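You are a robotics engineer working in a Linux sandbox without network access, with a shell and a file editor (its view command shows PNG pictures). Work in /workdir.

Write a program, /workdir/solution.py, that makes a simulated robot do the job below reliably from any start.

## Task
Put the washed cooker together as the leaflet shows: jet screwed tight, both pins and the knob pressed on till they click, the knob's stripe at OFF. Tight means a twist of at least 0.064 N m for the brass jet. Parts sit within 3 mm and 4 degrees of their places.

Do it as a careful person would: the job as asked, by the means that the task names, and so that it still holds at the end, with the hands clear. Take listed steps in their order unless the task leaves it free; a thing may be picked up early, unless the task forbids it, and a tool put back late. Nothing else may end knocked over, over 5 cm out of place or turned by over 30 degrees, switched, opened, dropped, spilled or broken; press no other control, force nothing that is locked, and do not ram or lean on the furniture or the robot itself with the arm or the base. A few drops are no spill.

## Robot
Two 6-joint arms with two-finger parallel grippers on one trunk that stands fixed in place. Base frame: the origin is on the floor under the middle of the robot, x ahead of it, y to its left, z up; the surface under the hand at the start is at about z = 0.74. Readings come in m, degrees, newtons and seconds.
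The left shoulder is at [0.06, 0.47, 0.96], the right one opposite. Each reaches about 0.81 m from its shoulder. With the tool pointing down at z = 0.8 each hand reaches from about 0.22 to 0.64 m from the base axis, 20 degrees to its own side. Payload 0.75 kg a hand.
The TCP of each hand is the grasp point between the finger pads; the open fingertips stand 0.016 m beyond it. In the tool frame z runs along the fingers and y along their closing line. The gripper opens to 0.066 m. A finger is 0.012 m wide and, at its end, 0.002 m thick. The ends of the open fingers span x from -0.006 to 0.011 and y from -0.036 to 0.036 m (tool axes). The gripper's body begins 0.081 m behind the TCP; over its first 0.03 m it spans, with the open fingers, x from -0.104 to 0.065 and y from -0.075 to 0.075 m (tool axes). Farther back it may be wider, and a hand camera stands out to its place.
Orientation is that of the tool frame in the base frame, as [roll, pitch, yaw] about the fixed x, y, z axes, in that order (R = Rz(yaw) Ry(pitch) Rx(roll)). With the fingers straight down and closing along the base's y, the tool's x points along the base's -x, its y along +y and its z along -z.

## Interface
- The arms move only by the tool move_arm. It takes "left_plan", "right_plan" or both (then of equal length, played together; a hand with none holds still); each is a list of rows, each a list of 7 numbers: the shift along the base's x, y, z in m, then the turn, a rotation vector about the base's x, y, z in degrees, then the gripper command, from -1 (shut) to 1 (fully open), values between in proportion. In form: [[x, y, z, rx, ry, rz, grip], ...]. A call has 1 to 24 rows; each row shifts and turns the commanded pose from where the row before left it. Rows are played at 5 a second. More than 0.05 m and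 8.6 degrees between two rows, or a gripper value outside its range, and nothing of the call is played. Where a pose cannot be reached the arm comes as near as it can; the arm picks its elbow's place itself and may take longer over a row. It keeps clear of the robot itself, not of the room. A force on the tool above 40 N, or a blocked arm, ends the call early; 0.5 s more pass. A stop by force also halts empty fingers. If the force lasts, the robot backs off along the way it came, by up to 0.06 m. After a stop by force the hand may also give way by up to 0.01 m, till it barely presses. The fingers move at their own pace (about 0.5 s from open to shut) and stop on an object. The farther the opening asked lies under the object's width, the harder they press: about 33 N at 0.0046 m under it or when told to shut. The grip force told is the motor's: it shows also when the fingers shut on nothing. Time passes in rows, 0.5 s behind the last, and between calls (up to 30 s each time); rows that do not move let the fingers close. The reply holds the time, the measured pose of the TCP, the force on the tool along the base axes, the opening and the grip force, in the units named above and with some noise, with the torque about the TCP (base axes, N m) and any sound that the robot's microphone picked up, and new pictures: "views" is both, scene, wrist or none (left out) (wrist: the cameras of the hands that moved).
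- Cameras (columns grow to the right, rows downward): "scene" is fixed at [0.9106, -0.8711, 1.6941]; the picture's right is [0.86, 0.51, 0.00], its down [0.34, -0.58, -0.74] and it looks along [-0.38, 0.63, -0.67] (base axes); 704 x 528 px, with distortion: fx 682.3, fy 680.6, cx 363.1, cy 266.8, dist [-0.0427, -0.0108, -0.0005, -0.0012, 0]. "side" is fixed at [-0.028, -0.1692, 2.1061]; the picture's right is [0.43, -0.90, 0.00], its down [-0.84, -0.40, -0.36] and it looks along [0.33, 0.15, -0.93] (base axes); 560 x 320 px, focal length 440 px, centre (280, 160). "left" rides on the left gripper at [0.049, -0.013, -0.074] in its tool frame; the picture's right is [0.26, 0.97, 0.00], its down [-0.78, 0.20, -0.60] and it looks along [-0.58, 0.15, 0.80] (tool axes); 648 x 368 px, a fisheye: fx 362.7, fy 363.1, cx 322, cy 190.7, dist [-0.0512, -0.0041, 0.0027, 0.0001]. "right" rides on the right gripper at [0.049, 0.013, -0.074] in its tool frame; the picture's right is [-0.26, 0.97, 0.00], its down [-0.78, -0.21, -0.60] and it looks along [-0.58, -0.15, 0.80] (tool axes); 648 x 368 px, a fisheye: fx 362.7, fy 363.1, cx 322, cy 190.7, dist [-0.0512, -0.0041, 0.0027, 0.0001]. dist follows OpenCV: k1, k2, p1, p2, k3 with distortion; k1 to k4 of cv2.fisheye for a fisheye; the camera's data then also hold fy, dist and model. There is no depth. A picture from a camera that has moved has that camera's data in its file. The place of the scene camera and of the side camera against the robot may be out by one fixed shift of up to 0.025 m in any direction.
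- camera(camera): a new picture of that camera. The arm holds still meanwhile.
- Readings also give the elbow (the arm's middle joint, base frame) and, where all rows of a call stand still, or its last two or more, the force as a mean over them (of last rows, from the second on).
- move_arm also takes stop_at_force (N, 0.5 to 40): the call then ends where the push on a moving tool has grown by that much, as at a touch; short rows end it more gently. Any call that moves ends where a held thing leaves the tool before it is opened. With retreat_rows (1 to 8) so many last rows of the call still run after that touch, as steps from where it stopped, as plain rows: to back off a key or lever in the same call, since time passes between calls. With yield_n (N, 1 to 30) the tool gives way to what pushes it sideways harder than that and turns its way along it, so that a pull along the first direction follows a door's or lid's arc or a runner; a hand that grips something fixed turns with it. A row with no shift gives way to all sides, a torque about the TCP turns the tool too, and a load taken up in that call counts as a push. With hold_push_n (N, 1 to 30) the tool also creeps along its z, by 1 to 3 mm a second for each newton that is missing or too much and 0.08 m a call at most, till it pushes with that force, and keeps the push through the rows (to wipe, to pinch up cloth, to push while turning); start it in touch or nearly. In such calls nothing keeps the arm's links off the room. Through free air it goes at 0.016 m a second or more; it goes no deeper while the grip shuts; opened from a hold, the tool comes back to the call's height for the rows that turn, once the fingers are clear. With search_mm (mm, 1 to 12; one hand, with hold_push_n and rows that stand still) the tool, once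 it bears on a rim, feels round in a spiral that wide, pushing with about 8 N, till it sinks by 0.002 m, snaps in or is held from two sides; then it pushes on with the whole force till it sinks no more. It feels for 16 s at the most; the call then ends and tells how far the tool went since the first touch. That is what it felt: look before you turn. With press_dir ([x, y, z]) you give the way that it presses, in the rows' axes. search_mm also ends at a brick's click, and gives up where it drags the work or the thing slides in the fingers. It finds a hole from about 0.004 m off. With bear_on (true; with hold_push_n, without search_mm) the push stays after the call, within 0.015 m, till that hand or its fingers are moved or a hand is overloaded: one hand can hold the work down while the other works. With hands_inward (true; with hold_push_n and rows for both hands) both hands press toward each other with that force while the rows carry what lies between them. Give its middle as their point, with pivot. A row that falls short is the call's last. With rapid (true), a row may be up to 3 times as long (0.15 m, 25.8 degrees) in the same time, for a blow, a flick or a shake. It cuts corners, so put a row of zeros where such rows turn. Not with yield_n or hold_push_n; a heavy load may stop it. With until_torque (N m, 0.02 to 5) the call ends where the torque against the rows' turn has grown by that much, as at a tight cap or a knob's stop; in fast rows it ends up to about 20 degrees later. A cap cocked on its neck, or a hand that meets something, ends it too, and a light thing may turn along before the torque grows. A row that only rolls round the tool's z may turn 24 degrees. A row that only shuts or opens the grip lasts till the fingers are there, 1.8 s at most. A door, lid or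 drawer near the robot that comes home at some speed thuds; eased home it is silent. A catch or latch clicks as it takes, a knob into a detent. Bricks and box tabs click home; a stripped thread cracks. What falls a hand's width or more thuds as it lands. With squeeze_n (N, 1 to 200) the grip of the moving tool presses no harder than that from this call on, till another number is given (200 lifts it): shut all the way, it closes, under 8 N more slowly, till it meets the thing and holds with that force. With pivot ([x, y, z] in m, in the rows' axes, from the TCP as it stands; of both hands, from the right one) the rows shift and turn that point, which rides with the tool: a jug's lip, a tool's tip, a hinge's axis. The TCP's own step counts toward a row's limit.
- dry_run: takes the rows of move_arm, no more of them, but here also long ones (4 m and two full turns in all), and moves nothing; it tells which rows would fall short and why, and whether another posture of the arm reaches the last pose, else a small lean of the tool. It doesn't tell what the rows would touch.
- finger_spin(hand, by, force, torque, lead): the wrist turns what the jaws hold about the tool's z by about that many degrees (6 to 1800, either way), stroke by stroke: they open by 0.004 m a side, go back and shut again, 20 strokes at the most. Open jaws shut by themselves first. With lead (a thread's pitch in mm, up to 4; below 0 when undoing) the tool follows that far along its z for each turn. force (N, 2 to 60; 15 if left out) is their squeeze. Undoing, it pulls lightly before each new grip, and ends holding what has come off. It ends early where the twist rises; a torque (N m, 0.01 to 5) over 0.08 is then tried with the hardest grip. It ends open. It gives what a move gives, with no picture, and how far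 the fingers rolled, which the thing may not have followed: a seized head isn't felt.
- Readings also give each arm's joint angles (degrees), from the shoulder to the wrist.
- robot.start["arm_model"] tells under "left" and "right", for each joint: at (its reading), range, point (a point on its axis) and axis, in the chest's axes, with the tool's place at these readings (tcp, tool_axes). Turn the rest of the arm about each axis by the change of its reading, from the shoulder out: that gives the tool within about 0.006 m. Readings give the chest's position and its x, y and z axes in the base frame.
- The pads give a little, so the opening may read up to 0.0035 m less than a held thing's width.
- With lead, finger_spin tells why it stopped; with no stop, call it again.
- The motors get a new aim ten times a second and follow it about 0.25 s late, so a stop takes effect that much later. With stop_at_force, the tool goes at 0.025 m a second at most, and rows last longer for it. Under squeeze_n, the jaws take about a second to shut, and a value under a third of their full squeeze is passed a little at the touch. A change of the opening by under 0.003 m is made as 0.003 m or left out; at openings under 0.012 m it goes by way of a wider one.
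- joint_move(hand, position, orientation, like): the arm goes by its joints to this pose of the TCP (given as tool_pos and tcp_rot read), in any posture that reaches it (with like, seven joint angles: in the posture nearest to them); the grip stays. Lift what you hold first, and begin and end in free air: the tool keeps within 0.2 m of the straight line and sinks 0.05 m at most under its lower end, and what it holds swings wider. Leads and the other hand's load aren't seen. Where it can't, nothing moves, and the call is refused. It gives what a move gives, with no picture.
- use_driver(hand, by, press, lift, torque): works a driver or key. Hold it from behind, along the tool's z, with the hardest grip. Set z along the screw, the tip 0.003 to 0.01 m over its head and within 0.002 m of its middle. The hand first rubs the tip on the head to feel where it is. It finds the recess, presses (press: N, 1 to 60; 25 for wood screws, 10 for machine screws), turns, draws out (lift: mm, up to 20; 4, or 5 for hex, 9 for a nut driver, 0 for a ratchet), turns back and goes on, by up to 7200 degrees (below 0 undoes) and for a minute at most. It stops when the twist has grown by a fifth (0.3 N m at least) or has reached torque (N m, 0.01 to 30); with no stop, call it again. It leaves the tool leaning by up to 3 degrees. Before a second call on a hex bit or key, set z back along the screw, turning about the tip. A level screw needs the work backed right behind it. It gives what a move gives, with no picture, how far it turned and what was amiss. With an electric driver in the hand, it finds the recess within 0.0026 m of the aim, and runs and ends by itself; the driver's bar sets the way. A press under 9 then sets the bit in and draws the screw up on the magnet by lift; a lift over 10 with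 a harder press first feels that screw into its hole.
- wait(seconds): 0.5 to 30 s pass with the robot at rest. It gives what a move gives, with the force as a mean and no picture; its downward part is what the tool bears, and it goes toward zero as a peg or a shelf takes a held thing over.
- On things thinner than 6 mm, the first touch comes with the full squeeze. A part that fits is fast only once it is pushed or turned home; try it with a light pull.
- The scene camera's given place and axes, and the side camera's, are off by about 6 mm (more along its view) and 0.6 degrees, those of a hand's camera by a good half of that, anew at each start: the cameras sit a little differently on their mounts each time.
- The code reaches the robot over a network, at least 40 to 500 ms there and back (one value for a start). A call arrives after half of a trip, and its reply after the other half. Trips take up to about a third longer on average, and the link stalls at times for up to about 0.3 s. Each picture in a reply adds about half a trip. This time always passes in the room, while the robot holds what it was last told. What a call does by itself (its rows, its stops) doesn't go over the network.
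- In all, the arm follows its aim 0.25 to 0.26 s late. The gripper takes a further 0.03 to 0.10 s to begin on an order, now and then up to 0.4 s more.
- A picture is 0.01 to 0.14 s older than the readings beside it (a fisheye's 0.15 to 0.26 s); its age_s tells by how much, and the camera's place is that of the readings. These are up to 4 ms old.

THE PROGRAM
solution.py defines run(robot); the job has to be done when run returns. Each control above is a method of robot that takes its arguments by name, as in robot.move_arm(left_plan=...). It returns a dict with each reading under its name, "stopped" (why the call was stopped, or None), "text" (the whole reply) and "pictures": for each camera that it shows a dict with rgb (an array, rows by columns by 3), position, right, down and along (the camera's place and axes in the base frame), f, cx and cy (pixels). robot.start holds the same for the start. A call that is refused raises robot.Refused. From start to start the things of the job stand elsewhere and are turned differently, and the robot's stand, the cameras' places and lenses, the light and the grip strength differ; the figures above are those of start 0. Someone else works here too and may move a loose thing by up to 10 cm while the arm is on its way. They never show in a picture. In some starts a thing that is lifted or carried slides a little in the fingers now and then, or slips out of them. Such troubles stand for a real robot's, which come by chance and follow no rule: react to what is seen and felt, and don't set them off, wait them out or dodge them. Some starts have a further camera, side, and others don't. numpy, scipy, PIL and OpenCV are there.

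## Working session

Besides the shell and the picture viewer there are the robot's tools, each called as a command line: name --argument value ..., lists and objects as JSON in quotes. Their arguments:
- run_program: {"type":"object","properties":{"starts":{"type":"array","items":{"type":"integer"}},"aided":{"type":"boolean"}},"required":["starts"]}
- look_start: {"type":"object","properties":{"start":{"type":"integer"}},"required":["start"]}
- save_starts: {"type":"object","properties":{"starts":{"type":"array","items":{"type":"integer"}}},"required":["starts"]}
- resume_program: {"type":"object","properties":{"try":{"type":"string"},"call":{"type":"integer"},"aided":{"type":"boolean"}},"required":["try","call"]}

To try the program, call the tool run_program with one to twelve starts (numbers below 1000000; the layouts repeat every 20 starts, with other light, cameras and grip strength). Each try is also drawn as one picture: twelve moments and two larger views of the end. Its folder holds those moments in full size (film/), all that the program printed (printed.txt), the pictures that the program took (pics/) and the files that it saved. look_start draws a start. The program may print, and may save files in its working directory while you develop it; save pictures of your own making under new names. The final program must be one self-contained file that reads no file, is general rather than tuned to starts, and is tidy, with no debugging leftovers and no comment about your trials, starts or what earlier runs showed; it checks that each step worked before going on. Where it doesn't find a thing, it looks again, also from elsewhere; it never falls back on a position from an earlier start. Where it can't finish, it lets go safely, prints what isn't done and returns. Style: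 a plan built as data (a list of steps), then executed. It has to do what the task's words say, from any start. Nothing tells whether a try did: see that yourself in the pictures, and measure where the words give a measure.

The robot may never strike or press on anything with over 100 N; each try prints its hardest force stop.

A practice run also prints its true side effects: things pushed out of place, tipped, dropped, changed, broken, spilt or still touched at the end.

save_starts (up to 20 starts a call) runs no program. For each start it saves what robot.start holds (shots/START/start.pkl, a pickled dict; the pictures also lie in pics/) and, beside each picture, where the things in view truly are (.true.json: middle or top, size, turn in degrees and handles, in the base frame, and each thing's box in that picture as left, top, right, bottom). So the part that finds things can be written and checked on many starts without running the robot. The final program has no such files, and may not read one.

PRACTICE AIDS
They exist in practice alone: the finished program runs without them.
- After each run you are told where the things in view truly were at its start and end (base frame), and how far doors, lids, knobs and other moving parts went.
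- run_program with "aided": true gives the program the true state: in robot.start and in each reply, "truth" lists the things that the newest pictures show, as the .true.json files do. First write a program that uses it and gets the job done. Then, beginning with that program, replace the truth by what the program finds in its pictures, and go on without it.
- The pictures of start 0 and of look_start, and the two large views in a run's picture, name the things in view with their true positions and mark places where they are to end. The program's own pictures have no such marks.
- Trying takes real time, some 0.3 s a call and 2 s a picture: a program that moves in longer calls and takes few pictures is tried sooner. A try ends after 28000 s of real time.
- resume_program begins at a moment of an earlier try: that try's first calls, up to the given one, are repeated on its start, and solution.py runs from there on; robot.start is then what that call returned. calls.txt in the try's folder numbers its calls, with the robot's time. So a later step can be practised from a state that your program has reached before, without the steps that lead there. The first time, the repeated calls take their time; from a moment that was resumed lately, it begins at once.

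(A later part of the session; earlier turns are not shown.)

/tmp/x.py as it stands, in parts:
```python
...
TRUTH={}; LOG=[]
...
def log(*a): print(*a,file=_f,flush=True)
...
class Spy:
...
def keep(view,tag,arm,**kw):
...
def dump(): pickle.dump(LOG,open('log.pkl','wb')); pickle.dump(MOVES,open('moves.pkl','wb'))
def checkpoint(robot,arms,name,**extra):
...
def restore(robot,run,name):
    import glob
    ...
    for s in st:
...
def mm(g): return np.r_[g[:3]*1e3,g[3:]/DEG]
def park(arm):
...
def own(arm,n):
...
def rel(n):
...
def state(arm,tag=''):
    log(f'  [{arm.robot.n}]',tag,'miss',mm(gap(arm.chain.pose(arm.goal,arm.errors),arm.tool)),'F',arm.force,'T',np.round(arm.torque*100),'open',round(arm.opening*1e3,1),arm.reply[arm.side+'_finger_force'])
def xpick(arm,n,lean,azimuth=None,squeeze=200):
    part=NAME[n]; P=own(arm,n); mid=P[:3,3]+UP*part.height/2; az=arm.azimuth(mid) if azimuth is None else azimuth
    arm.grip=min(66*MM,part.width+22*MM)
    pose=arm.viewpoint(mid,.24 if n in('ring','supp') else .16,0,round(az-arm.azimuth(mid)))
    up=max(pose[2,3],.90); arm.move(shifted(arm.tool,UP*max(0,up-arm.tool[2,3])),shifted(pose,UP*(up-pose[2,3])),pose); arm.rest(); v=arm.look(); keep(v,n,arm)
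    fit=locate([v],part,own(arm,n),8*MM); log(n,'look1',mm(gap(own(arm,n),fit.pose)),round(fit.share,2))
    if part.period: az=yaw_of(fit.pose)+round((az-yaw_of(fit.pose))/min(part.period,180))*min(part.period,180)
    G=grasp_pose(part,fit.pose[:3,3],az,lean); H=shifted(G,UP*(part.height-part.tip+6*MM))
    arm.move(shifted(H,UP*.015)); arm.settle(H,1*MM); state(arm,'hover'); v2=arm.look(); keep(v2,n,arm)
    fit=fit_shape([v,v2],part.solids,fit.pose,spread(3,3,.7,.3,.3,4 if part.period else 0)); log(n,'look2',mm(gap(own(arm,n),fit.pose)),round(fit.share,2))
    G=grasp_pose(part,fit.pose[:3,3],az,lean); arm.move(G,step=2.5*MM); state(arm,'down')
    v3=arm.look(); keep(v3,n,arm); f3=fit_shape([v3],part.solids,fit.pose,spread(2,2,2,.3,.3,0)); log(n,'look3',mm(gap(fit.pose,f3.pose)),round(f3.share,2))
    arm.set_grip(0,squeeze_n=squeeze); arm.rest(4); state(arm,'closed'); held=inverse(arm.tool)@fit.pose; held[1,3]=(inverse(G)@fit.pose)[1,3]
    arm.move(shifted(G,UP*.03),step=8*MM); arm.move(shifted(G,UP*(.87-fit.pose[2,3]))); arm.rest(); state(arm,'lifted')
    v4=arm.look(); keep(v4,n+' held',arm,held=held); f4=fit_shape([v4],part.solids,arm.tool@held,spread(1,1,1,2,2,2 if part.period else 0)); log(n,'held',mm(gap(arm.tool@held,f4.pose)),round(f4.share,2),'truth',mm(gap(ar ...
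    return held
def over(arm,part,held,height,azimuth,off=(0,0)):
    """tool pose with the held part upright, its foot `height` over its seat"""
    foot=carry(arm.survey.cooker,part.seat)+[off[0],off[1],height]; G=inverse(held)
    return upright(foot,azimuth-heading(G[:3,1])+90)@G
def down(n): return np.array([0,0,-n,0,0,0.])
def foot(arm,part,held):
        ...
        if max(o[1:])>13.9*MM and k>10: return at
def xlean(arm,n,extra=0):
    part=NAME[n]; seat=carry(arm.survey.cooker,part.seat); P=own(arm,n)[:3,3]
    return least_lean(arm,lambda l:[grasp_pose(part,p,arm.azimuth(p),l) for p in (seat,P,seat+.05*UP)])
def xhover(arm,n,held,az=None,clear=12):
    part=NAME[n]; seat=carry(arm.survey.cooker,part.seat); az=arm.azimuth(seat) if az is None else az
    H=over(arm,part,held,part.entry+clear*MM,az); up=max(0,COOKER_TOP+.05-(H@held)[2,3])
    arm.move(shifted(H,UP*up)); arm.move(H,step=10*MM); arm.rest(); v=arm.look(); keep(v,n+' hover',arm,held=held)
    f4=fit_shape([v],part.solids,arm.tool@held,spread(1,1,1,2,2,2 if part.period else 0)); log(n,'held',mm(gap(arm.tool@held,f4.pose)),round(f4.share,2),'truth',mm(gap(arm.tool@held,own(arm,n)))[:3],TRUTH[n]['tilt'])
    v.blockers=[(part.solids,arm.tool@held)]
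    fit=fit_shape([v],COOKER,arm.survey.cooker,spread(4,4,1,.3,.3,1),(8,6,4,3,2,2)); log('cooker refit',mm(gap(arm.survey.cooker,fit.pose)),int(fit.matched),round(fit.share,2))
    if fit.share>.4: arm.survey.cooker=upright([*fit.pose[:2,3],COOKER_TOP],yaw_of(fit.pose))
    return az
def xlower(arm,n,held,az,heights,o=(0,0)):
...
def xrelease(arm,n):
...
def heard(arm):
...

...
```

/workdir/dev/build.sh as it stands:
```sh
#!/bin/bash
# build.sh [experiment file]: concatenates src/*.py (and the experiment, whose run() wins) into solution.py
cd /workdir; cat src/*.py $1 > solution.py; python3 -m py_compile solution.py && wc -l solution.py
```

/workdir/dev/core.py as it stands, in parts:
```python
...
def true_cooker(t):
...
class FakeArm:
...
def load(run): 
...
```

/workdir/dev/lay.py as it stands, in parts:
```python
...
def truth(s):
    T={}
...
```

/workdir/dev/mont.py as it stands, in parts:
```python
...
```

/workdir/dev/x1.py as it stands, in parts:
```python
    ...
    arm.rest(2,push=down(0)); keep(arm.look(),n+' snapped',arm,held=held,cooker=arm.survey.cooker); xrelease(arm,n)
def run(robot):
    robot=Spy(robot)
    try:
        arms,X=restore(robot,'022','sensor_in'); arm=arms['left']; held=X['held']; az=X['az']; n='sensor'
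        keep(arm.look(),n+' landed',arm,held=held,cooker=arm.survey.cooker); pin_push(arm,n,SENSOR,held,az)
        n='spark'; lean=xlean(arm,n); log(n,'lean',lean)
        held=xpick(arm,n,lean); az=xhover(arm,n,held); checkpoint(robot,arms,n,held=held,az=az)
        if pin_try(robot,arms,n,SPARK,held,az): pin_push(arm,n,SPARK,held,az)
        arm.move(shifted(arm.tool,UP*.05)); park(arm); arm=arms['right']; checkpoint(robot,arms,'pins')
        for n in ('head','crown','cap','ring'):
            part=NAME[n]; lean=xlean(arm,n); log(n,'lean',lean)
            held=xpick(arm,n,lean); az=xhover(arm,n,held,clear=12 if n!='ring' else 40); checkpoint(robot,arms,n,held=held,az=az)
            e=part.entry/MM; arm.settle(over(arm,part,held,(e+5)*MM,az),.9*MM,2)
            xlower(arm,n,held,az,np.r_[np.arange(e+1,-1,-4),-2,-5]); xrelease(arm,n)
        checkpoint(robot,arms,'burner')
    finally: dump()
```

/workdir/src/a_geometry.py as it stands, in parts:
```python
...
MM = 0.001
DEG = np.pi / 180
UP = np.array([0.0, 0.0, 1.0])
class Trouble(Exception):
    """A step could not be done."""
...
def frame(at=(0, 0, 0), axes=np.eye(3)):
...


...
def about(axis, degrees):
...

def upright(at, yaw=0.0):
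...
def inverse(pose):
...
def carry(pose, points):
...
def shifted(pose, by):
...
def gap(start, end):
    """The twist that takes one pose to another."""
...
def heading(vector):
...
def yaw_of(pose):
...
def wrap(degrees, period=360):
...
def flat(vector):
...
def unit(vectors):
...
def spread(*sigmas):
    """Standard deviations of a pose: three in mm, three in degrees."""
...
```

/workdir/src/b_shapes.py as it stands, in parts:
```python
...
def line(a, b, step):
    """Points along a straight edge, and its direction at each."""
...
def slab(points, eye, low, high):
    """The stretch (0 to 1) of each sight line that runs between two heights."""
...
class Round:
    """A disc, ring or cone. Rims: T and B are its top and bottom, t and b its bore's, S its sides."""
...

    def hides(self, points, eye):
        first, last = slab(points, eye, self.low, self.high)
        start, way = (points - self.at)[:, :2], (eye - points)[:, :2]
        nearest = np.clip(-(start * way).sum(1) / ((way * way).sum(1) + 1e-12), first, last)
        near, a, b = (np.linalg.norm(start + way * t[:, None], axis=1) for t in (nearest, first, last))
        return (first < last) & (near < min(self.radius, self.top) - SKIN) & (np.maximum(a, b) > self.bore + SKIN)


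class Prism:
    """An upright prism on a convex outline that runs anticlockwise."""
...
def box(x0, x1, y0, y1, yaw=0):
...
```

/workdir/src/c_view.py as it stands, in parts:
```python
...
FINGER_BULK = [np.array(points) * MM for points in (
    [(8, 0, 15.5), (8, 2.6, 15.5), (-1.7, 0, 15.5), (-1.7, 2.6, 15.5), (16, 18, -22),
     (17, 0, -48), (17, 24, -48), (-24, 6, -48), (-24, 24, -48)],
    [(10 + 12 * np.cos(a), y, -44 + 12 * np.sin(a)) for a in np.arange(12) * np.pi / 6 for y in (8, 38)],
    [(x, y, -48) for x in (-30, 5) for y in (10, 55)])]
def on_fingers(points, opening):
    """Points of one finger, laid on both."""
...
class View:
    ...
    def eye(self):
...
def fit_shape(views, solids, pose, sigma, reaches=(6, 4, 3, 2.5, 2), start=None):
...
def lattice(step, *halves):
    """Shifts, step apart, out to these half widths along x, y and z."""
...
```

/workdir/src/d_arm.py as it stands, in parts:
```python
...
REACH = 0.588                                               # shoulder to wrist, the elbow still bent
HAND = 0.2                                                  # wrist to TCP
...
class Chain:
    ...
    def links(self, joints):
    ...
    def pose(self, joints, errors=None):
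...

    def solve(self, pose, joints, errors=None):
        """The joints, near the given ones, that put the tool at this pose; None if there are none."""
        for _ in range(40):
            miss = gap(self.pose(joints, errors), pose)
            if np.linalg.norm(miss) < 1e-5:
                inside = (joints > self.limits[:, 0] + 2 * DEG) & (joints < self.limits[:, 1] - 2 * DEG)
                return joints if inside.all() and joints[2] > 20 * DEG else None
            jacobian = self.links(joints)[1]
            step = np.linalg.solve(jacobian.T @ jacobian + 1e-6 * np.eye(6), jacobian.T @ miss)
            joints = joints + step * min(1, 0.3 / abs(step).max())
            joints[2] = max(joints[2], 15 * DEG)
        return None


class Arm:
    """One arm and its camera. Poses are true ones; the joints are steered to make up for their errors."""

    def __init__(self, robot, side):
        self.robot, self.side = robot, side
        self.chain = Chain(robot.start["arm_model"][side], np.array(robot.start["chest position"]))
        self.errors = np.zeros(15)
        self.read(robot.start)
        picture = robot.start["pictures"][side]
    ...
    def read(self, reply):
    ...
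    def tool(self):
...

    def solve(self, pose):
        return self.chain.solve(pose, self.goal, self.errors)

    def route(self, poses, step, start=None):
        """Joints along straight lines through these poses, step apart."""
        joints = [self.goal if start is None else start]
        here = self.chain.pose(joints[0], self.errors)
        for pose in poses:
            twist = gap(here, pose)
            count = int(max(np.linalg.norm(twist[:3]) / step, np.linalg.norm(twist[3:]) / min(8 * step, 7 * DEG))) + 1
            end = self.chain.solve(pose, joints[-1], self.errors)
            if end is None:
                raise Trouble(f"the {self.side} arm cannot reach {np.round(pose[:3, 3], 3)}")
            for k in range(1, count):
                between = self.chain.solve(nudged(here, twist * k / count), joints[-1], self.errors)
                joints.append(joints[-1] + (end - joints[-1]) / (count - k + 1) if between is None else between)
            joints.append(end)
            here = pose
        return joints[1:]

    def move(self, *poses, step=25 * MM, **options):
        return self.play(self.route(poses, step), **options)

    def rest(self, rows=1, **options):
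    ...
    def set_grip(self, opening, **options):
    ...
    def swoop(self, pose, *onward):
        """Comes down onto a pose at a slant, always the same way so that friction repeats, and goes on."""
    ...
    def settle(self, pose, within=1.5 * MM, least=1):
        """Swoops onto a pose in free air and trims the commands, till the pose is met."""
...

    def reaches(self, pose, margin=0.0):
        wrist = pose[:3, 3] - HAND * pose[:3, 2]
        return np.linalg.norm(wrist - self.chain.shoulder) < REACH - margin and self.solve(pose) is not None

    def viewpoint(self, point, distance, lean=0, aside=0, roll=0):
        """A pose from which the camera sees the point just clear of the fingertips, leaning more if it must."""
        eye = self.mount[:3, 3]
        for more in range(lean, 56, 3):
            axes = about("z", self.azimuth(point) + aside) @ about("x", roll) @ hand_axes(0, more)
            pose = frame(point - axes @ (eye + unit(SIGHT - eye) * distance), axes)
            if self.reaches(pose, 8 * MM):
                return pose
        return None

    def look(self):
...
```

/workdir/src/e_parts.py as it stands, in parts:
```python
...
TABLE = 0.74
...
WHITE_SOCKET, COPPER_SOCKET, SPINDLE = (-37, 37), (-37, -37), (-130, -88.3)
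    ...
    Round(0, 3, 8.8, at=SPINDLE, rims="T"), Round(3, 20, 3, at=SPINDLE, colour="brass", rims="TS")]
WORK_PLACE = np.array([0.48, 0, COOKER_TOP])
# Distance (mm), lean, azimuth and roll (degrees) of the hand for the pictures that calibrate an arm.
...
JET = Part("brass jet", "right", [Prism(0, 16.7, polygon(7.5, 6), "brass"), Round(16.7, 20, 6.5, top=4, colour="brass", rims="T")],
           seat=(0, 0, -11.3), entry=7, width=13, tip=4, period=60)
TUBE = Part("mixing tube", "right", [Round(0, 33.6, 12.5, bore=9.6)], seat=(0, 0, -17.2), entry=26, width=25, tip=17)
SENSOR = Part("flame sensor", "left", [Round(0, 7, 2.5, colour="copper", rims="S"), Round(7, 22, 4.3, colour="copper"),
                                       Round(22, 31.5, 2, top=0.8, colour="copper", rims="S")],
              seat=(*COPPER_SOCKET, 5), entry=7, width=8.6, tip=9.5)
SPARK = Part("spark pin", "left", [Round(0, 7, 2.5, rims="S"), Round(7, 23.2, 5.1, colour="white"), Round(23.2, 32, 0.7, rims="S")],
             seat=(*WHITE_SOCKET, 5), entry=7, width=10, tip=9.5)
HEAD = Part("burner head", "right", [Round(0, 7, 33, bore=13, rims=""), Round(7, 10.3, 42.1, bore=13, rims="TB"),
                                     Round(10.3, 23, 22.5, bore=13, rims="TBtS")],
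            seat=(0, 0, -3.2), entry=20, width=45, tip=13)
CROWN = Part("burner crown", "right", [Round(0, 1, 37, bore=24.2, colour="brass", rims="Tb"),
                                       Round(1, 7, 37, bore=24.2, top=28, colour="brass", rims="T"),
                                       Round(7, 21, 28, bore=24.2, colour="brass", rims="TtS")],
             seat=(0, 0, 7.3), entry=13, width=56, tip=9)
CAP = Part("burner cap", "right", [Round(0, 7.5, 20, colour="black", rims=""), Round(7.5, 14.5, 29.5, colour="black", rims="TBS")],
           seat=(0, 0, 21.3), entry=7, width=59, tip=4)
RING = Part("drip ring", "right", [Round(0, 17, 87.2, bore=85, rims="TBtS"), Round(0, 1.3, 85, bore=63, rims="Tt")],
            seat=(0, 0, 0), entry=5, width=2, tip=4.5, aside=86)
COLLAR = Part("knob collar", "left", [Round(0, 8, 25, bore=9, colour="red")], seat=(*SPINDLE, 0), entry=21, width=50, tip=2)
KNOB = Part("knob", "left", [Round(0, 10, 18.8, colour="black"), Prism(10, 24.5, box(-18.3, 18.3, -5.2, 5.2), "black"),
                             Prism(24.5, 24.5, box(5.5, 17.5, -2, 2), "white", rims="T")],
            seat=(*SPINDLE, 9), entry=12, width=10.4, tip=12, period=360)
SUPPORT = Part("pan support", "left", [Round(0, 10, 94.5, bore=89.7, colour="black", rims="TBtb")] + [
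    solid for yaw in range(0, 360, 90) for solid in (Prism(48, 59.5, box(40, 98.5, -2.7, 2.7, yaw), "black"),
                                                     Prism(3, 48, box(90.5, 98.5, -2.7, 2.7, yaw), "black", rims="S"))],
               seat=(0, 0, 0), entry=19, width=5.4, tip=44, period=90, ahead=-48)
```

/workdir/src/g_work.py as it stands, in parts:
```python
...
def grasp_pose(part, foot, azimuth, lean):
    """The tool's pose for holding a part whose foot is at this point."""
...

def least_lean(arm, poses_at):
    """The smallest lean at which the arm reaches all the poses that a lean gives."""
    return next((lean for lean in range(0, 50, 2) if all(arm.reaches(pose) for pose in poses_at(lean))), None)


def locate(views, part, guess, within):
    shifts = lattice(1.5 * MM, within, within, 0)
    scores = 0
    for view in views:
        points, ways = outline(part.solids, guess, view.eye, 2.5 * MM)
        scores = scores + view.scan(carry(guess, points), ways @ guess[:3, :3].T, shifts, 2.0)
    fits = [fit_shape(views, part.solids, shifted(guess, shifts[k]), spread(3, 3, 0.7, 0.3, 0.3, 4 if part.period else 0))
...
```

View /workdir/tmp/a.png

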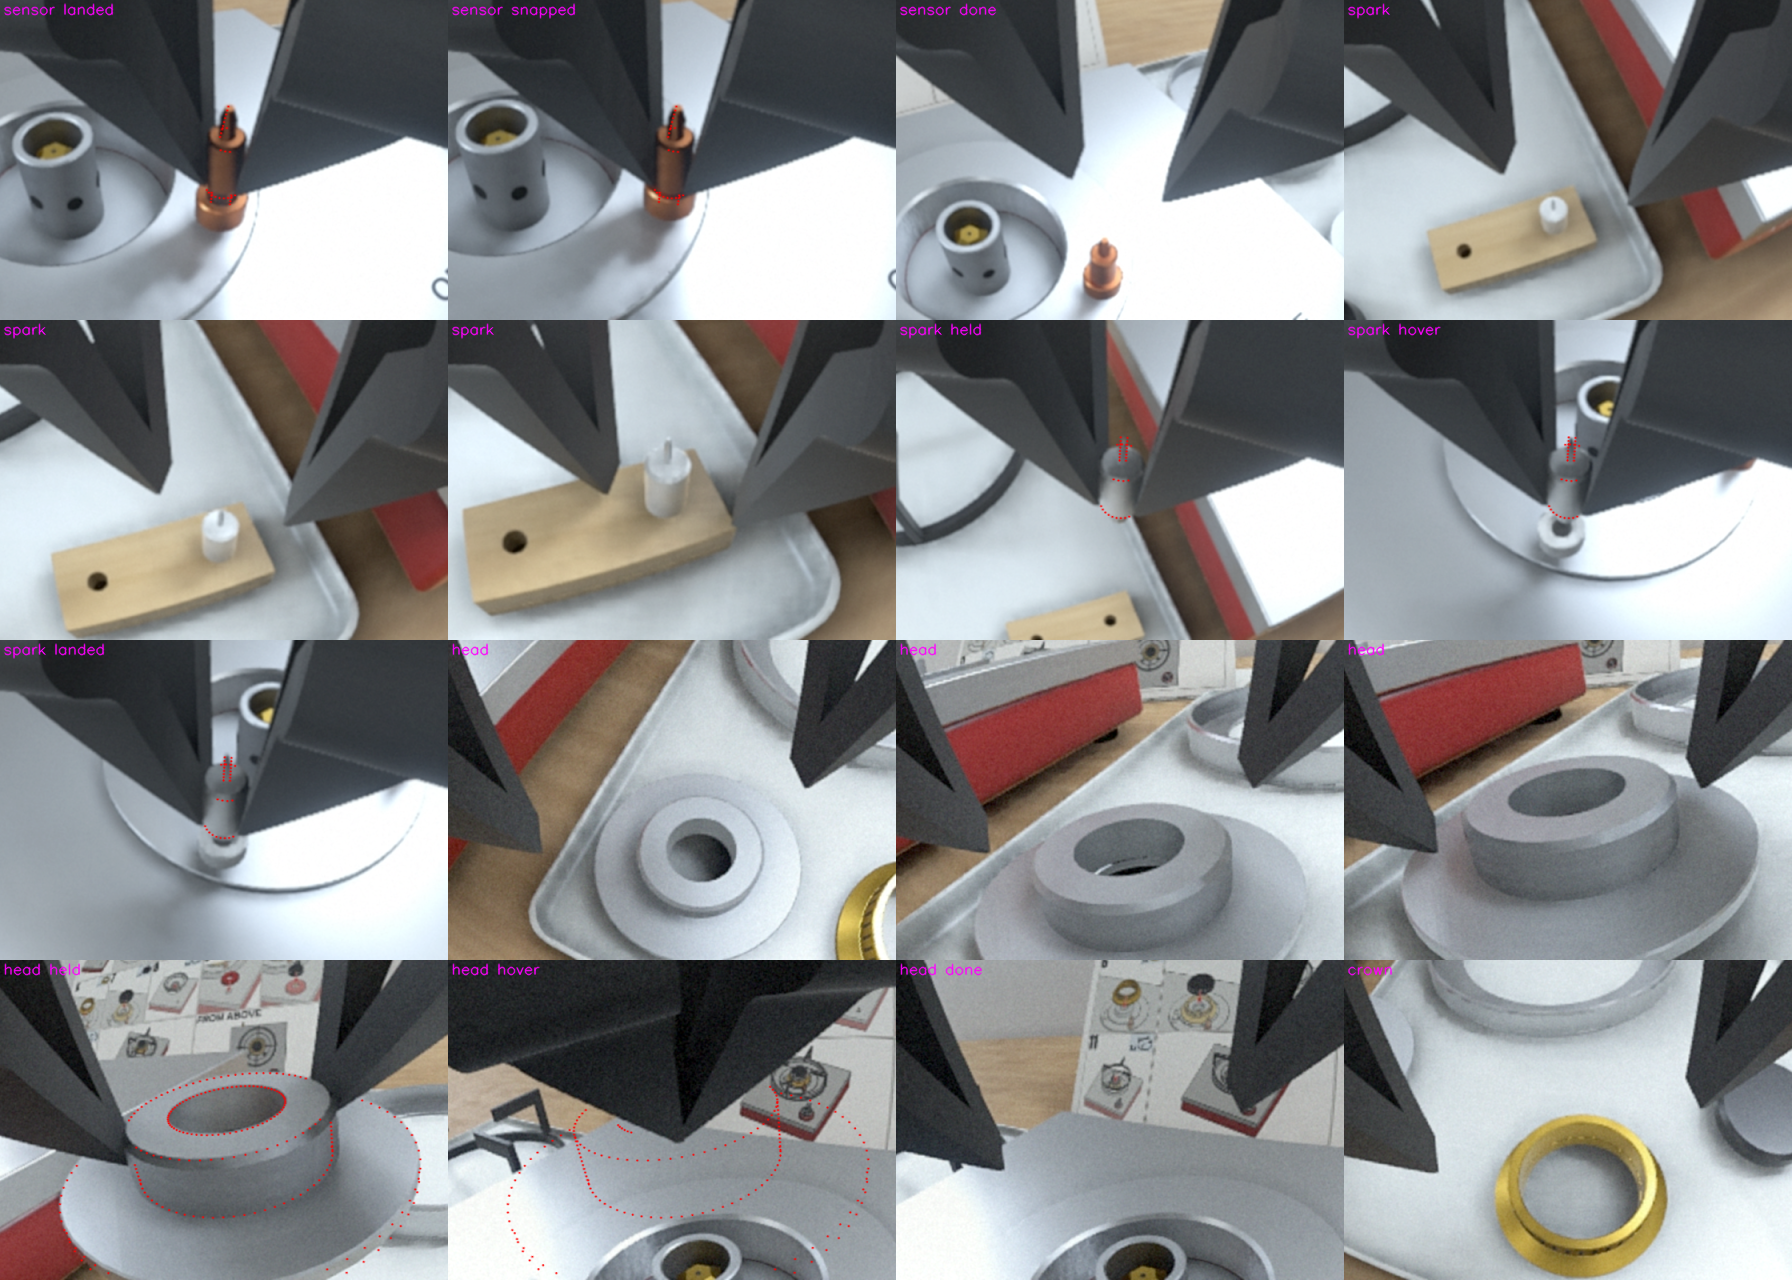

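```bash
cd /workdir; grep -n "^  \[" runs/024_start0/log.txt | sed -n 6,14p; python3 - <<'EOF'
import sys; sys.path.insert(0,'dev')
from core import *
a=FakeArm('right'); print(a.chain.limits/DEG, a.chain.zero/DEG)
M=pickle.load(open('runs/024_start0/moves.pkl','rb'))
for m in M:
    if 312<m['n']<324: print(m['n'],m['goal']/DEG,m['joints']/DEG,m['open'],m['F'],m['rows'],a.chain.pose(m['joints'])[:3,3])
print([m['text'] for m in M if m['n']==322][0][-900:])
EOF
```

```text
32:  [312] hover miss [ 0.8 -0.3  0.6 -0.  -0.2  0.1] F [-5.5 -1.8  4.2] T [-11.  10.   1.] open 65.9 0.0
34:  [314] down miss [ 1.   0.2  1.4  0.3  0.  -0.1] F [-5.4 -2.7  3. ] T [ 4. -6. -1.] open 65.9 0.0
36:  [317] closed miss [ 2.2 -0.3  0.9  0.2 -0.  -0.3] F [-3.5 -3.5  2.6] T [  5. -15.  -3.] open 46.8 32.9
37:  [320] lifted miss [ 13.5   0.7 -57.2   1.9  -3.7  -0.9] F [ 1.1  1.4 -5.5] T [  9. -12.  -5.] open 46.8 32.4
[[-175.  175.]
 [-104.   70.]
 [   2.  178.]
 [-175.  175.]
 [-105.  126.]
 [-175.  175.]] [55.22 32.19 51.67  0.11 97.55 54.72]
314 [ 39.32  28.33 124.08  -1.66  -7.95  -1.88] [ 39.17  28.19 124.01  -2.81  -7.9   -0.61] 0.0659 [-5.4 -2.7  3. ] 7 [ 0.41 -0.18  0.77]
316 [ 39.32  28.33 124.08  -1.66  -7.95  -1.88] [ 39.11  28.34 123.83  -1.92  -7.82  -1.53] 0.0468 [-3.14 -2.35  2.75] 3 [ 0.41 -0.18  0.77]
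317 [ 39.32  28.33 124.08  -1.66  -7.95  -1.88] [ 39.1   28.33 123.81  -1.9   -7.77  -1.5 ] 0.0468 [-3.52 -3.47  2.63] 4 [ 0.41 -0.18  0.77]
318 [ 39.32  23.08 124.4    0.72  -3.02  -4.27] [ 39.14  23.14 124.1   -1.4   -2.93  -2.6 ] 0.0468 [ 4.5  4.1 -6.2] 4 [ 0.41 -0.18  0.8 ]
319 [ 39.32   8.69 121.43  -6.44  14.41   2.81] [ 38.72  18.34 124.13  11.71  -2.21 -15.99] 0.0468 [ 0.2  0.9 -6. ] 4 [ 0.42 -0.18  0.83]
320 [ 39.32   8.69 121.43  -6.44  14.41   2.81] [ 38.71  18.3  124.13  12.81  -2.22 -16.69] 0.0468 [ 1.06  1.41 -5.53] 1 [ 0.42 -0.18  0.84]
322 [ 46.12  38.06  88.68 -10.02  14.34   7.37] [ 46.12  38.06  88.68 -10.02  14.34   7.37] 0.0 [-1.5 -2.5  0. ] 10 [ 0.48 -0.04  0.83]
323 [48.54 52.39 51.59 -4.68 40.57  1.26] [48.42 51.61 51.43 -3.91 40.29  0.3 ] 0.0 [-10.1 -11.2   0.6] 10 [0.52 0.04 0.87]
t: 565.2
left_tool_pos: [0.3308, 0.4206, 0.9729]
left_tcp_rot: [174.7, -0.5, 167.6]
left_contact_force: [2.0, -0.8, 0.3]
left_torque: [0.01, 0.14, 0.02]
left_opening: 0.009
left_finger_force: 33.1
left_joint angles: [14.2, -12.7, 0.0, 121.0, -5.5, 72.5, 3.3]
left_elbow: [0.052, 0.4721, 1.266]
right_tool_pos: [0.481, -0.0447, 0.8255]
right_tcp_rot: [-175.7, 39.1, -130.9]
right_contact_force: [-1.5, -2.5, 0.0]
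right_torque: [0.11, -0.06, -0.04]
right_opening: 0.0
right_finger_force: 25.6
right_joint angles: [46.1, 38.0, 0.0, 88.7, -10.0, 14.4, 7.4]
right_elbow: [0.2211, -0.303, 1.16]
right joints allow a turn about the tool's z of: [170.0, -180.0]
chest position: [0.0001, -0.0, 0.9602]
chest axes: [[1.0, 0.0, 0.0], [0.0, 1.0, 0.0], [0.0, 0.0, 1.0]]
stopped in row 7 (right hand): the held thing left the tool; the commanded pose is now the measured one
```

```bash
cd /workdir; python3 - <<'EOF'
import sys; sys.path.insert(0,'dev')
from core import *
M=pickle.load(open('runs/024_start0/moves.pkl','rb'))
for n in (319,320): print([l for l in [m['text'] for m in M if m['n']==n][0].split('\n') if not l.startswith(('left','right_','chest'))])
import scipy; print(scipy.__version__, np.__version__)
for s in ('left','right'):
    a=FakeArm(s); c=a.chain; print(c.axes,c.points,c.tool[:3,3]-HAND*c.tool[:3,2],sep='\n')
d=pickle.load(open('shots/0/start.pkl','rb'))
print(open('tmp/layouts.txt').read()[:100])
for s in range(20):
    T=truth(s); print(s,{k:(T[k]['size'],T[k]['yaw']) for k in ('trayL','trayR') if k in T},[k for k in T if k not in 'body tube head crown cap ring supp collar jet knob spark sensor block trayL trayR leaf'], T['leaf']['centre'] if 'leaf' in T else None, T['leaf']['size'] if 'leaf' in T else None)
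EOF
```

```text
['t: 560.8', "right hand out of reach, approached as far as the arm can: row 2 (row 2: the arm can't take that pose from this posture; short by 0.015 m and 4.0 degrees)", "right joints allow a turn about the tool's z of: [230.0, -170.0]"]
['t: 561.7', "right joints allow a turn about the tool's z of: [230.0, -170.0]"]
1.16.1 2.3.5
[[ 0.    0.   -1.  ]
 [ 0.64  0.77  0.  ]
 [ 0.64  0.77  0.  ]
 [-0.77  0.63  0.05]
 [ 0.64  0.77 -0.  ]
 [ 0.02 -0.01  1.  ]]
[[0.06 0.47 0.91]
 [0.06 0.47 0.96]
 [0.12 0.42 1.26]
 [0.27 0.29 1.25]
 [0.35 0.23 1.24]
 [0.35 0.23 1.14]]
[0.35 0.23 1.24]
[[ 0.    0.    1.  ]
 [-0.82  0.57  0.  ]
 [-0.82  0.57  0.  ]
 [ 0.57  0.82  0.11]
 [-0.82  0.57  0.  ]
 [-0.02 -0.02 -1.  ]]
[[ 0.06 -0.47  0.91]
 [ 0.06 -0.47  0.96]
 [ 0.18 -0.3   1.18]
 [ 0.29 -0.13  1.2 ]
 [ 0.35 -0.05  1.21]
 [ 0.35 -0.05  1.11]]
[ 0.35 -0.05  1.21]
0 ['scene', 'right', 'left', 'side'] [ 0.9106 -0.8711  1.6941] [0.347, 0.2339, 1.0419] [0.3469, -0.0
0 {'trayL': ([0.26, 0.33, 0.014], -89.0), 'trayR': ([0.28, 0.33, 0.014], -91.0)} [] None None
1 {'trayL': ([0.26, 0.33, 0.014], -88.0), 'trayR': ([0.28, 0.33, 0.014], -91.0)} [] None None
2 {'trayL': ([0.26, 0.33, 0.014], -89.0), 'trayR': ([0.28, 0.33, 0.014], -89.0)} [] [0.704, -0.139, 0.873] [0.42, 0.193, 0.265]
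3 {'trayL': ([0.26, 0.33, 0.014], -88.0), 'trayR': ([0.28, 0.33, 0.014], -88.0)} [] None None
4 {'trayL': ([0.26, 0.33, 0.014], -90.0), 'trayR': ([0.28, 0.33, 0.014], -90.0)} [] None None
5 {'trayL': ([0.26, 0.33, 0.014], -90.0), 'trayR': ([0.28, 0.33, 0.014], -102.0)} [] None None
6 {'trayL': ([0.26, 0.33, 0.014], -88.0), 'trayR': ([0.28, 0.33, 0.014], -86.0)} [] None None
7 {'trayL': ([0.26, 0.33, 0.014], -90.0), 'trayR': ([0.28, 0.33, 0.014], -88.0)} [] None None
8 {'trayL': ([0.26, 0.33, 0.014], -84.0), 'trayR': ([0.28, 0.33, 0.014], -90.0)} [] [0.767, 0.08, 0.873] [0.42, 0.193, 0.265]
9 {'trayL': ([0.26, 0.33, 0.014], -88.0), 'trayR': ([0.28, 0.33, 0.014], -90.0)} [] [0.718, -0.049, 0.873] [0.42, 0.193, 0.265]
10 {'trayL': ([0.26, 0.33, 0.014], -89.0), 'trayR': ([0.28, 0.33, 0.014], -90.0)} [] [0.715, 0.11, 0.873] [0.42, 0.193, 0.265]
11 {'trayL': ([0.26, 0.33, 0.014], -90.0), 'trayR': ([0.28, 0.33, 0.014], -88.0)} [] [0.745, 0.091, 0.873] [0.42, 0.193, 0.265]
12 {'trayL': ([0.26, 0.33, 0.014], -93.0), 'trayR': ([0.28, 0.33, 0.014], -87.0)} [] None None
13 {'trayL': ([0.26, 0.33, 0.014], -94.0), 'trayR': ([0.28, 0.33, 0.014], -88.0)} [] None None
14 {'trayL': ([0.26, 0.33, 0.014], -91.0), 'trayR': ([0.28, 0.33, 0.014], -89.0)} [] None None
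15 {'trayL': ([0.26, 0.33, 0.014], -88.0), 'trayR': ([0.28, 0.33, 0.014], -85.0)} [] None None
16 {'trayL': ([0.26, 0.33, 0.014], -90.0), 'trayR': ([0.28, 0.33, 0.014], -90.0)} [] None None
17 {'trayL': ([0.26, 0.33, 0.014], -83.0), 'trayR': ([0.28, 0.33, 0.014], -90.0)} [] None None
18 {'trayL': ([0.26, 0.33, 0.014], -85.0), 'trayR': ([0.28, 0.33, 0.014], -90.0)} [] None None
19 {'trayL': ([0.26, 0.33, 0.014], -91.0), 'trayR': ([0.28, 0.33, 0.014], -90.0)} [] None None
```

```bash
cd /workdir; python3 - <<'EOF'
import re
s=open('src/d_arm.py').read()
a=s.index('    def solve(self, pose, joints, errors=None):'); b=s.index('class Arm:')
s=s[:a]+'''    def triangle(self, wrist):
        """The arm's bearing, the upper arm's rise and the elbow's angle that put the wrist at this point."""
        upper, fore = np.linalg.norm(np.diff(self.points[[1, 2, 4]], axis=0), axis=1)
        way = wrist - self.shoulder
        span = np.clip(np.linalg.norm(way), 0.05, 0.99 * (upper + fore))
        return np.array([heading(way) * DEG * self.axes[0, 2],
                         -np.arctan2(way[2], flat(way)) - np.arccos((upper ** 2 + span ** 2 - fore ** 2) / (2 * upper * span)),
                         -np.arccos((upper ** 2 + fore ** 2 - span ** 2) / (2 * upper * fore))])

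    def solve(self, pose, errors):
        """The joints that put the tool at this pose, elbow up and wrist bent down; None if there are none."""
        joints = np.zeros(6)
        joints[:3] = self.zero[:3] + self.triangle(pose[:3, 3] - HAND * pose[:3, 2]) - self.triangle(self.points[4])
        straight, jacobian, _ = self.links(joints)
        basis = np.c_[jacobian[3:, 3], jacobian[3:, 4], np.cross(jacobian[3:, 3], jacobian[3:, 4])]
        joints[3:] = Rotation.from_matrix(basis.T @ pose[:3, :3] @ straight[:3, :3].T @ basis).as_euler("XYX")
        for _ in range(15):
            miss = gap(self.pose(joints, errors), pose)
            if np.linalg.norm(miss) < 2e-5:
                inside = (joints > self.limits[:, 0] + 3 * DEG) & (joints < self.limits[:, 1] - 3 * DEG)
                return joints if inside.all() and joints[2] > 20 * DEG and joints[4] > 8 * DEG else None
            jacobian = self.links(joints)[1]
            step = np.linalg.solve(jacobian.T @ jacobian + 1e-6 * np.eye(6), jacobian.T @ miss)
            joints = joints + step * min(1, 0.3 / abs(step).max())
            joints[2] = max(joints[2], 15 * DEG)
        return None


'''+s[b:]
a=s.index('    def solve(self, pose):'); b=s.index('    def move(self')
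s=s[:a]+'''    def solve(self, pose):
        return self.chain.solve(pose, self.errors)

    def route(self, poses, step, start=None):
        """Joints that take the TCP along straight lines through these poses, step apart."""
        route = [self.goal if start is None else start]
        for pose in poses:
            first, last = route[-1], self.solve(pose)
            if last is None:
                raise Trouble(f"the {self.side} arm cannot reach {np.round(pose[:3, 3], 3)}")
            here = self.chain.pose(first, self.errors)
            twist = gap(here, pose)
            count = 1 + int(max(np.linalg.norm(twist[:3]) / step, np.linalg.norm(twist[3:]) / min(8 * step, 7 * DEG),
                                abs(last - first).max() / (9 * DEG)))
            for share in np.arange(1, count) / count:
                blend = first + share * (last - first)
                axes = self.chain.pose(blend, self.errors)[:3, :3]
                straight = self.solve(frame(here[:3, 3] + share * twist[:3], axes))
                route.append(blend if straight is None else straight)
            route.append(last)
        return route[1:]

'''+s[b:]
a=s.index('    def reaches(self'); b=s.index('    def viewpoint')
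s=s[:a]+'''    def reaches(self, pose, margin=0.0):
        """Whether the arm takes this pose with its elbow and its wrist still well bent."""
        if np.linalg.norm(pose[:3, 3] - HAND * pose[:3, 2] - self.chain.shoulder) > REACH - margin:
            return False
        joints = self.solve(pose)
        return joints is not None and joints[4] > 22 * DEG and abs(joints[[3, 5]]).max() < 150 * DEG

'''+s[b:]
open('src/d_arm.py','w').write(s)

s=open('src/b_shapes.py').read()
s=s.replace('''    def hides(self, points, eye):
        first, last = slab(points, eye, self.low, self.high)
        start, way''','''    def distance(self, points):
        out = np.linalg.norm((points - self.at)[:, :2], axis=1)
        return np.max([out - self.radius, self.bore - out, points[:, 2] - self.high, self.low - points[:, 2]], 0)

    def hides(self, points, eye):
        first, last = slab(points, eye, self.low, self.high)
        start, way''')
s=s.replace('''    def hides(self, points, eye):
        first, last = slab(points, eye, self.low, self.high)
        for a, b''','''    def distance(self, points):
        sides = [(points - a) @ unit(np.cross(b - a, UP)) for a, b in zip(self.corners, self.next)]
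        return np.max(sides + [points[:, 2] - self.high, self.low - points[:, 2]], 0)

    def hides(self, points, eye):
        first, last = slab(points, eye, self.low, self.high)
        for a, b''')
open('src/b_shapes.py','w').write(s)

s=open('src/g_work.py').read()
a=s.index('def least_lean'); b=s.index('def locate')
s=s[:a]+'''def hand_points(opening):
    """Points on the outside of the fingers and the gripper's body, in the tool frame."""
    corners = FINGER_BULK[0]
    finger = np.vstack([line(corners[a], corners[b], 4 * MM)[0] for a, b in ((1, 4), (4, 6), (0, 5), (3, 8))]
                       + [corners, FINGER_BULK[1], FINGER_BULK[2]])
    body = lattice(10 * MM, 85 * MM, 75 * MM, 0) + np.array([-15, 0, -81]) * MM
    return np.vstack(on_fingers(finger, opening) + [body])


def clearance(points, things):
    """How near the points come to the table or to the things, which are pairs of solids and their pose."""
    return min([points[:, 2].min() - TABLE + 10 * MM] + [
        solid.distance(carry(inverse(pose), points)).min() for solids, pose in things for solid in solids])


def choose_azimuth(arm, part, pose, lean, opening, things, tried=()):
    """The direction from which the hand gets at a part most easily at this lean, or None."""
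    radial, period = arm.azimuth(pose[:3, 3]), min(part.period, 180)
    options = yaw_of(pose) + np.arange(0, 360, period) if period else radial + np.arange(0, 360, 12)
    best = None, np.inf
    for azimuth in options:
        grasp = grasp_pose(part, pose[:3, 3], azimuth, lean)
        if arm.reaches(grasp) and arm.reaches(shifted(grasp, 0.06 * UP)) and arm.solve(shifted(grasp, 0.12 * UP)) is not None:
            room = clearance(carry(grasp, hand_points(opening)), things)
            cost = abs(wrap(azimuth - radial)) + 12 * max(0, 10 - room / MM) + 200 * sum(
                abs(wrap(azimuth - other, 180)) < 25 for other in tried)
            if room > 1 * MM and cost < best[1]:
                best = azimuth, cost
    return best[0]


'''+s[b:]
open('src/g_work.py','w').write(s)
s=open('src/e_parts.py').read()
s=s.replace('WORK_PLACE =','BODY = [Prism(-68, 4, box(-172, 105, -147, 147)), Round(0, 20, 4, at=SPINDLE)]\nWORK_PLACE =').replace('seat=(0, 0, -11.3), entry=7,','seat=(0, 0, -11.3), entry=8.4,')
open('src/e_parts.py','w').write(s)
EOF
cd dev; cat > t6.py <<'EOF'
from core import *
import time
NAME={'jet':JET,'tube':TUBE,'sensor':SENSOR,'spark':SPARK,'head':HEAD,'crown':CROWN,'cap':CAP,'ring':RING,'collar':COLLAR,'knob':KNOB,'supp':SUPPORT}
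def tp(t): return upright([*t['centre'][:2],t['foot_top_z'][0]],t['yaw']+90)
class FA(Arm):
    def __init__(s,side,st): FakeArm.__init__(s,side,st)
for st in range(20):
    T=truth(st); C=true_cooker(T['body']); out=[]; t0=time.time(); names=[n for n in NAME if n in T]
    for i,n in enumerate(names):
        p=NAME[n]; a=FA(p.side,st); seat=carry(C,p.seat); az=a.azimuth(seat)
        if p.period>=90: az=yaw_of(C)+round((az-yaw_of(C))/min(180,p.period))*min(180,p.period)
        l0=next((l for l in range(0,50,2) if all(a.reaches(grasp_pose(p,seat+h*UP,az,l)) for h in (0,.05))),None)
        things=[(BODY,C)]+[(NAME[m].solids,tp(T[m])) for m in names[i+1:]]
        r=None
        if l0 is not None:
            for l in range(l0,50,2):
                g=choose_azimuth(a,p,tp(T[n]),l,min(.066,p.width+.02),things)
                if g is not None: r=f"{l0}{'' if l==l0 else '>'+str(l)}/{wrap(g-a.azimuth(tp(T[n])[:3,3])):.0f}"; break
        out.append(f'{n} {r or (l0,None)}')
    print(st,' '.join(out),round(time.time()-t0))
EOF
python3 t6.py
```

```text
0 jet 30/49 tube 30/12 sensor 18/36 spark 4/-36 head 30/36 crown 32/36 cap 32/36 ring 32/36 collar 12/48 knob (22, None) supp 14/16 1
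1 jet 28/49 tube 28/0 sensor 20/-48 spark 4/0 head 28/36 crown 28/48 cap 30/36 ring 30/36 collar 14/-60 knob (32, None) supp 16/28 1
2 jet 0/3 tube 0/0 sensor 24/48 spark 8/0 head 0/0 crown 0/0 cap 0/0 ring 0/36 collar 26/-48 knob (None, None) supp 16/14 1
3 jet 10/-2 tube 10/0 sensor 24/48 spark 8/0 head 10/0 crown 10/48 cap 12/48 ring 12/36 collar 24/-48 knob (None, None) supp 18/34 1
4 jet 26/49 tube 26/0 sensor 18/36 spark 2/-24 head 26/36 crown 26/48 cap 28/48 ring 28/36 collar 14/48 knob (34, None) supp 14/17 1
5 jet 22/44 tube 22>32/0 sensor 32/36 spark 16/12 head 24/36 crown 24/48 cap 24/48 ring 24/12 collar 28/48 knob (None, None) supp 36/30 1
6 jet 16/59 tube 16/0 sensor 24/48 spark 8/0 head 16/48 crown 18/60 cap 18/48 ring 18/24 collar 22/-60 knob (None, None) supp 20/24 1
7 jet 10/-2 tube 10/0 sensor 18/48 spark 2/-12 head 10/0 crown 10/48 cap 12/36 ring 12/24 collar 16/60 knob (38, None) supp 14/25 1
8 jet 10/-5 tube 12/0 sensor 24/48 spark 8/0 head 12/12 crown 12/48 cap 12/36 ring 14/36 collar 20/60 knob (46, None) supp 22/38 1
9 jet 6/-6 tube 6/0 sensor 20/48 spark 6/0 head 6/0 crown 6/48 cap 8/48 ring 8/36 collar 20/60 knob (None, None) supp 16/27 1
10 jet 14/48 tube 14/0 sensor 6/0 spark 0/0 head 14/36 crown 16/60 cap 16/60 ring 16/24 collar 6/84 knob 14/-79 supp 0/19 1
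11 jet 18/52 tube 18/0 sensor 8/0 spark 0/0 head 20/36 crown 20/48 cap 20/48 ring 20/24 collar 4/36 knob 8/-82 supp 0/16 1
12 jet 32/46 tube 34/36 sensor 6/12 spark 0/0 head 34/36 crown 34/36 cap 34/36 ring 36/48 collar 2/0 knob 4/13 supp 0/26 1
13 jet 10/4 tube 10/0 sensor 40/36 spark 24/-36 head 10/0 crown 10/24 cap 12/0 ring 12/36 collar 38/-48 knob (None, None) supp 42/-69 1
14 jet 14/-3 tube 16/0 sensor 26/48 spark 10/0 head 16/48 crown 16/60 cap 16/48 ring 18/12 collar 24/48 knob (None, None) supp 22/22 1
15 jet 22/54 tube 22/0 sensor 10/24 spark 0/0 head 22/48 crown 22/48 cap 22/48 ring 24/48 collar 8/48 knob (18, None) supp 0/19 1
16 jet 18/49 tube 20/0 sensor 10/36 spark 0/0 head 20/36 crown 20/48 cap 20/48 ring 22/36 collar 8/72 knob (18, None) supp 4/17 1
17 jet 14/-5 tube 14/0 sensor 26/48 spark 10/0 head 16/36 crown 16/48 cap 16/48 ring 16/36 collar 26/48 knob (None, None) supp 22/28 1
18 jet 26/49 tube 28/24 sensor 20/48 spark 6/0 head 28/36 crown 28/48 cap 28/48 ring 30/48 collar (None, None) knob (None, None) supp 0/20 1
19 jet 28/50 tube 28/0 sensor 14/24 spark 0/0 head 28/36 crown 28/48 cap 30/36 ring 30/36 collar 8/0 knob (18, None) supp 8/13 1
```

```bash
cd /workdir/dev; python3 - <<'EOF'
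s=open('x0.py').read()
a=s.index('def xpick'); b=s.index('def over(')
s=s[:a]+'''DONE=set()
def things(arm,but):
    return [(BODY,arm.survey.cooker)]+[(p.solids,own(arm,m)) for m,p in NAME.items() if m!=but and m in TRUTH]
def xpick(arm,n,lean,azimuth=None,squeeze=200):
    part=NAME[n]; P=own(arm,n); mid=P[:3,3]+UP*part.height/2; arm.grip=min(66*MM,part.width+20*MM)
    az=choose_azimuth(arm,part,P,lean,arm.grip,things(arm,n)) if azimuth is None else azimuth; log(n,'azimuth',az,arm.azimuth(mid))
    pose=arm.viewpoint(mid,.24 if n in('ring','supp') else .17,0,0)
    up=max(pose[2,3],.90); arm.move(shifted(arm.tool,UP*max(0,up-arm.tool[2,3])),shifted(pose,UP*(up-pose[2,3])),pose); arm.rest(); v=arm.look()
    fit=locate([v],part,own(arm,n),8*MM); keep(v,n,arm,at=fit.pose); log(n,'look1',mm(gap(own(arm,n),fit.pose)),round(fit.share,2))
    if part.period: az=yaw_of(fit.pose)+round((az-yaw_of(fit.pose))/min(part.period,180))*min(part.period,180)
    G=grasp_pose(part,fit.pose[:3,3],az,lean); H=shifted(G,UP*(part.height-part.tip+6*MM))
    arm.move(shifted(H,UP*.025)); arm.settle(H,1*MM); state(arm,'hover'); v2=arm.look()
    fit=fit_shape([v,v2],part.solids,fit.pose,spread(3,3,2,.3,.3,4 if part.period else 0)); keep(v2,n,arm,at=fit.pose); log(n,'look2',mm(gap(own(arm,n),fit.pose)),round(fit.share,2))
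    G=grasp_pose(part,fit.pose[:3,3],az,lean); arm.move(G,step=2.5*MM); state(arm,'down')
    v3=arm.look(); f3=fit_shape([v3],part.solids,fit.pose,spread(2,2,2,.3,.3,0)); keep(v3,n,arm,at=f3.pose); log(n,'look3',mm(gap(fit.pose,f3.pose)),round(f3.share,2))
    arm.set_grip(0,squeeze_n=squeeze); arm.rest(4); state(arm,'closed'); held=inverse(arm.tool)@fit.pose; held[1,3]=(inverse(G)@fit.pose)[1,3]
    arm.move(shifted(G,UP*.03),step=8*MM); arm.move(shifted(G,UP*(.865-fit.pose[2,3]))); arm.rest(); state(arm,'lifted')
    v4=arm.look(); keep(v4,n+' held',arm,held=held); f4=fit_shape([v4],part.solids,arm.tool@held,spread(1,1,1,2,2,2 if part.period else 0)); log(n,'held',mm(gap(arm.tool@held,f4.pose)),round(f4.share,2),'truth',mm(gap(arm.tool@held,own(arm,n)))[:3],TRUTH[n]['tilt'])
    return held
'''+s[b:]
a=s.index('def xlean'); b=s.index('def xhover')
s=s[:a]+'''def xlean(arm,n,az=None):
    part=NAME[n]; seat=carry(arm.survey.cooker,part.seat); az=arm.azimuth(seat) if az is None else az
    return next(l for l in range(0,50,2) if all(arm.reaches(grasp_pose(part,seat+h*UP,az,l)) for h in (0,.05)))
'''+s[b:]
open('x0.py','w').write(s)
s=open('x1.py').read()
s=s[:s.index('def run')]+'''def run(robot):
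    robot=Spy(robot)
    try:
        arms,X=restore(robot,'024','spark_in'); arm=arms['left']; held=X['held']; az=X['az']; n='spark'; part=SPARK
        arm.look(); o=(about('z',az)@[.7*MM,0,0])[:2]
        arm.swoop(over(arm,part,held,7.3*MM,az,o),over(arm,part,held,3*MM,az,o)); arm.rest(); keep(arm.look(),n+' landed',arm,held=held,cooker=arm.survey.cooker); log(foot(arm,part,held),rel(n))
        for f in (3,6,9,12,15,18,21,24,27):
            arm.move(over(arm,part,held,3*MM,az,o),push=down(f)); log('  push',f,'foot',foot(arm,part,held),'F',arm.force,rel(n),heard(arm),round(arm.opening*1e3,1))
            if heard(arm): break
        arm.rest(2,push=down(0)); keep(arm.look(),n+' snapped',arm,held=held,cooker=arm.survey.cooker); xrelease(arm,n)
        arm.move(shifted(arm.tool,UP*.05)); park(arm); arm=arms['right']; checkpoint(robot,arms,'pins')
        for n in ('head','crown','cap','ring'):
            part=NAME[n]; lean=xlean(arm,n); log(n,'lean',lean)
            held=xpick(arm,n,lean); az=xhover(arm,n,held,clear=12 if n!='ring' else 40); checkpoint(robot,arms,n,held=held,az=az)
            e=part.entry/MM; arm.settle(over(arm,part,held,(e+5)*MM,az),.9*MM,2)
            xlower(arm,n,held,az,np.r_[np.arange(e+1,-1,-4),-2,-5]); xrelease(arm,n)
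        checkpoint(robot,arms,'burner')
    finally: dump()
'''
open('x1.py','w').write(s)
EOF
cat x0.py x1.py > /tmp/x.py; ./build.sh /tmp/x.py
```

```text
1028 solution.py
```

resume_program --try "024_start0" --call 304 --aided true

```text
start 0: the program ran to its end; ended at 766 s after 144 calls; force stops 0; side effects: none; picture: runs/025_start0/film.png
truly, at the start (base frame, m): spare cooker body middle [0.495, 0.034, 0.785], turned -93.0 degrees; mixing tube middle [0.63, -0.381, 0.761], turned -91.0 degrees; burner head middle [0.415, -0.189, 0.755], turned -91.0 degrees; brass burner crown middle [0.414, -0.291, 0.754], turned -91.0 degrees; burner cap middle [0.466, -0.377, 0.751], turned -91.0 degrees; drip ring middle [0.584, -0.241, 0.753], turned -91.0 degrees; spare pan support middle [0.573, 0.329, 0.774], turned -89.0 degrees; knob collar middle [0.4, 0.415, 0.748], turned -89.0 degrees; brass jet middle [0.551, -0.38, 0.754], turned 89.0 degrees; spare cooker knob middle [0.378, 0.347, 0.756], turned -121.0 degrees; spark pin middle [0.402, 0.232, 0.765], turned 91.0 degrees; flame sensor middle [0.401, 0.272, 0.765], turned 91.0 degrees; pin block middle [0.402, 0.252, 0.75], turned -89.0 degrees; pan support tray middle [0.519, 0.329, 0.747], turned -89.0 degrees; burner tray middle [0.522, -0.277, 0.747], turned -91.0 degrees
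truly, at the end (base frame, m): spare cooker body middle [0.495, 0.034, 0.785], turned -93.0 degrees; mixing tube middle [0.52, 0.032, 0.809], turned -56.0 degrees; burner head middle [0.519, 0.032, 0.818], turned -114.0 degrees; brass burner crown middle [0.519, 0.032, 0.828], turned -98.0 degrees; burner cap middle [0.435, -0.322, 0.751], turned -89.0 degrees; drip ring middle [0.52, 0.032, 0.819], turned -104.0 degrees; spare pan support middle [0.573, 0.329, 0.774], turned -89.0 degrees; knob collar middle [0.4, 0.415, 0.748], turned -89.0 degrees; brass jet middle [0.52, 0.033, 0.81], turned -172.0 degrees; spare cooker knob middle [0.378, 0.347, 0.756], turned -121.0 degrees; spark pin middle [0.485, 0.072, 0.831], turned 89.0 degrees; flame sensor middle [0.48, -0.002, 0.831], turned 24.0 degrees; pin block middle [0.398, 0.252, 0.75], turned -91.0 degrees; pan support tray middle [0.519, 0.329, 0.747], turned -89.0 degrees; cooker leaflet middle [0.81, 0.049, 0.873], turned -92.0 degrees; burner tray middle [0.522, -0.277, 0.747], turned -91.0 degrees
checkpoint pins call 319
checkpoint head call 339
checkpoint crown call 372
checkpoint cap call 406
checkpoint ring call 436
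checkpoint burner call 448
```

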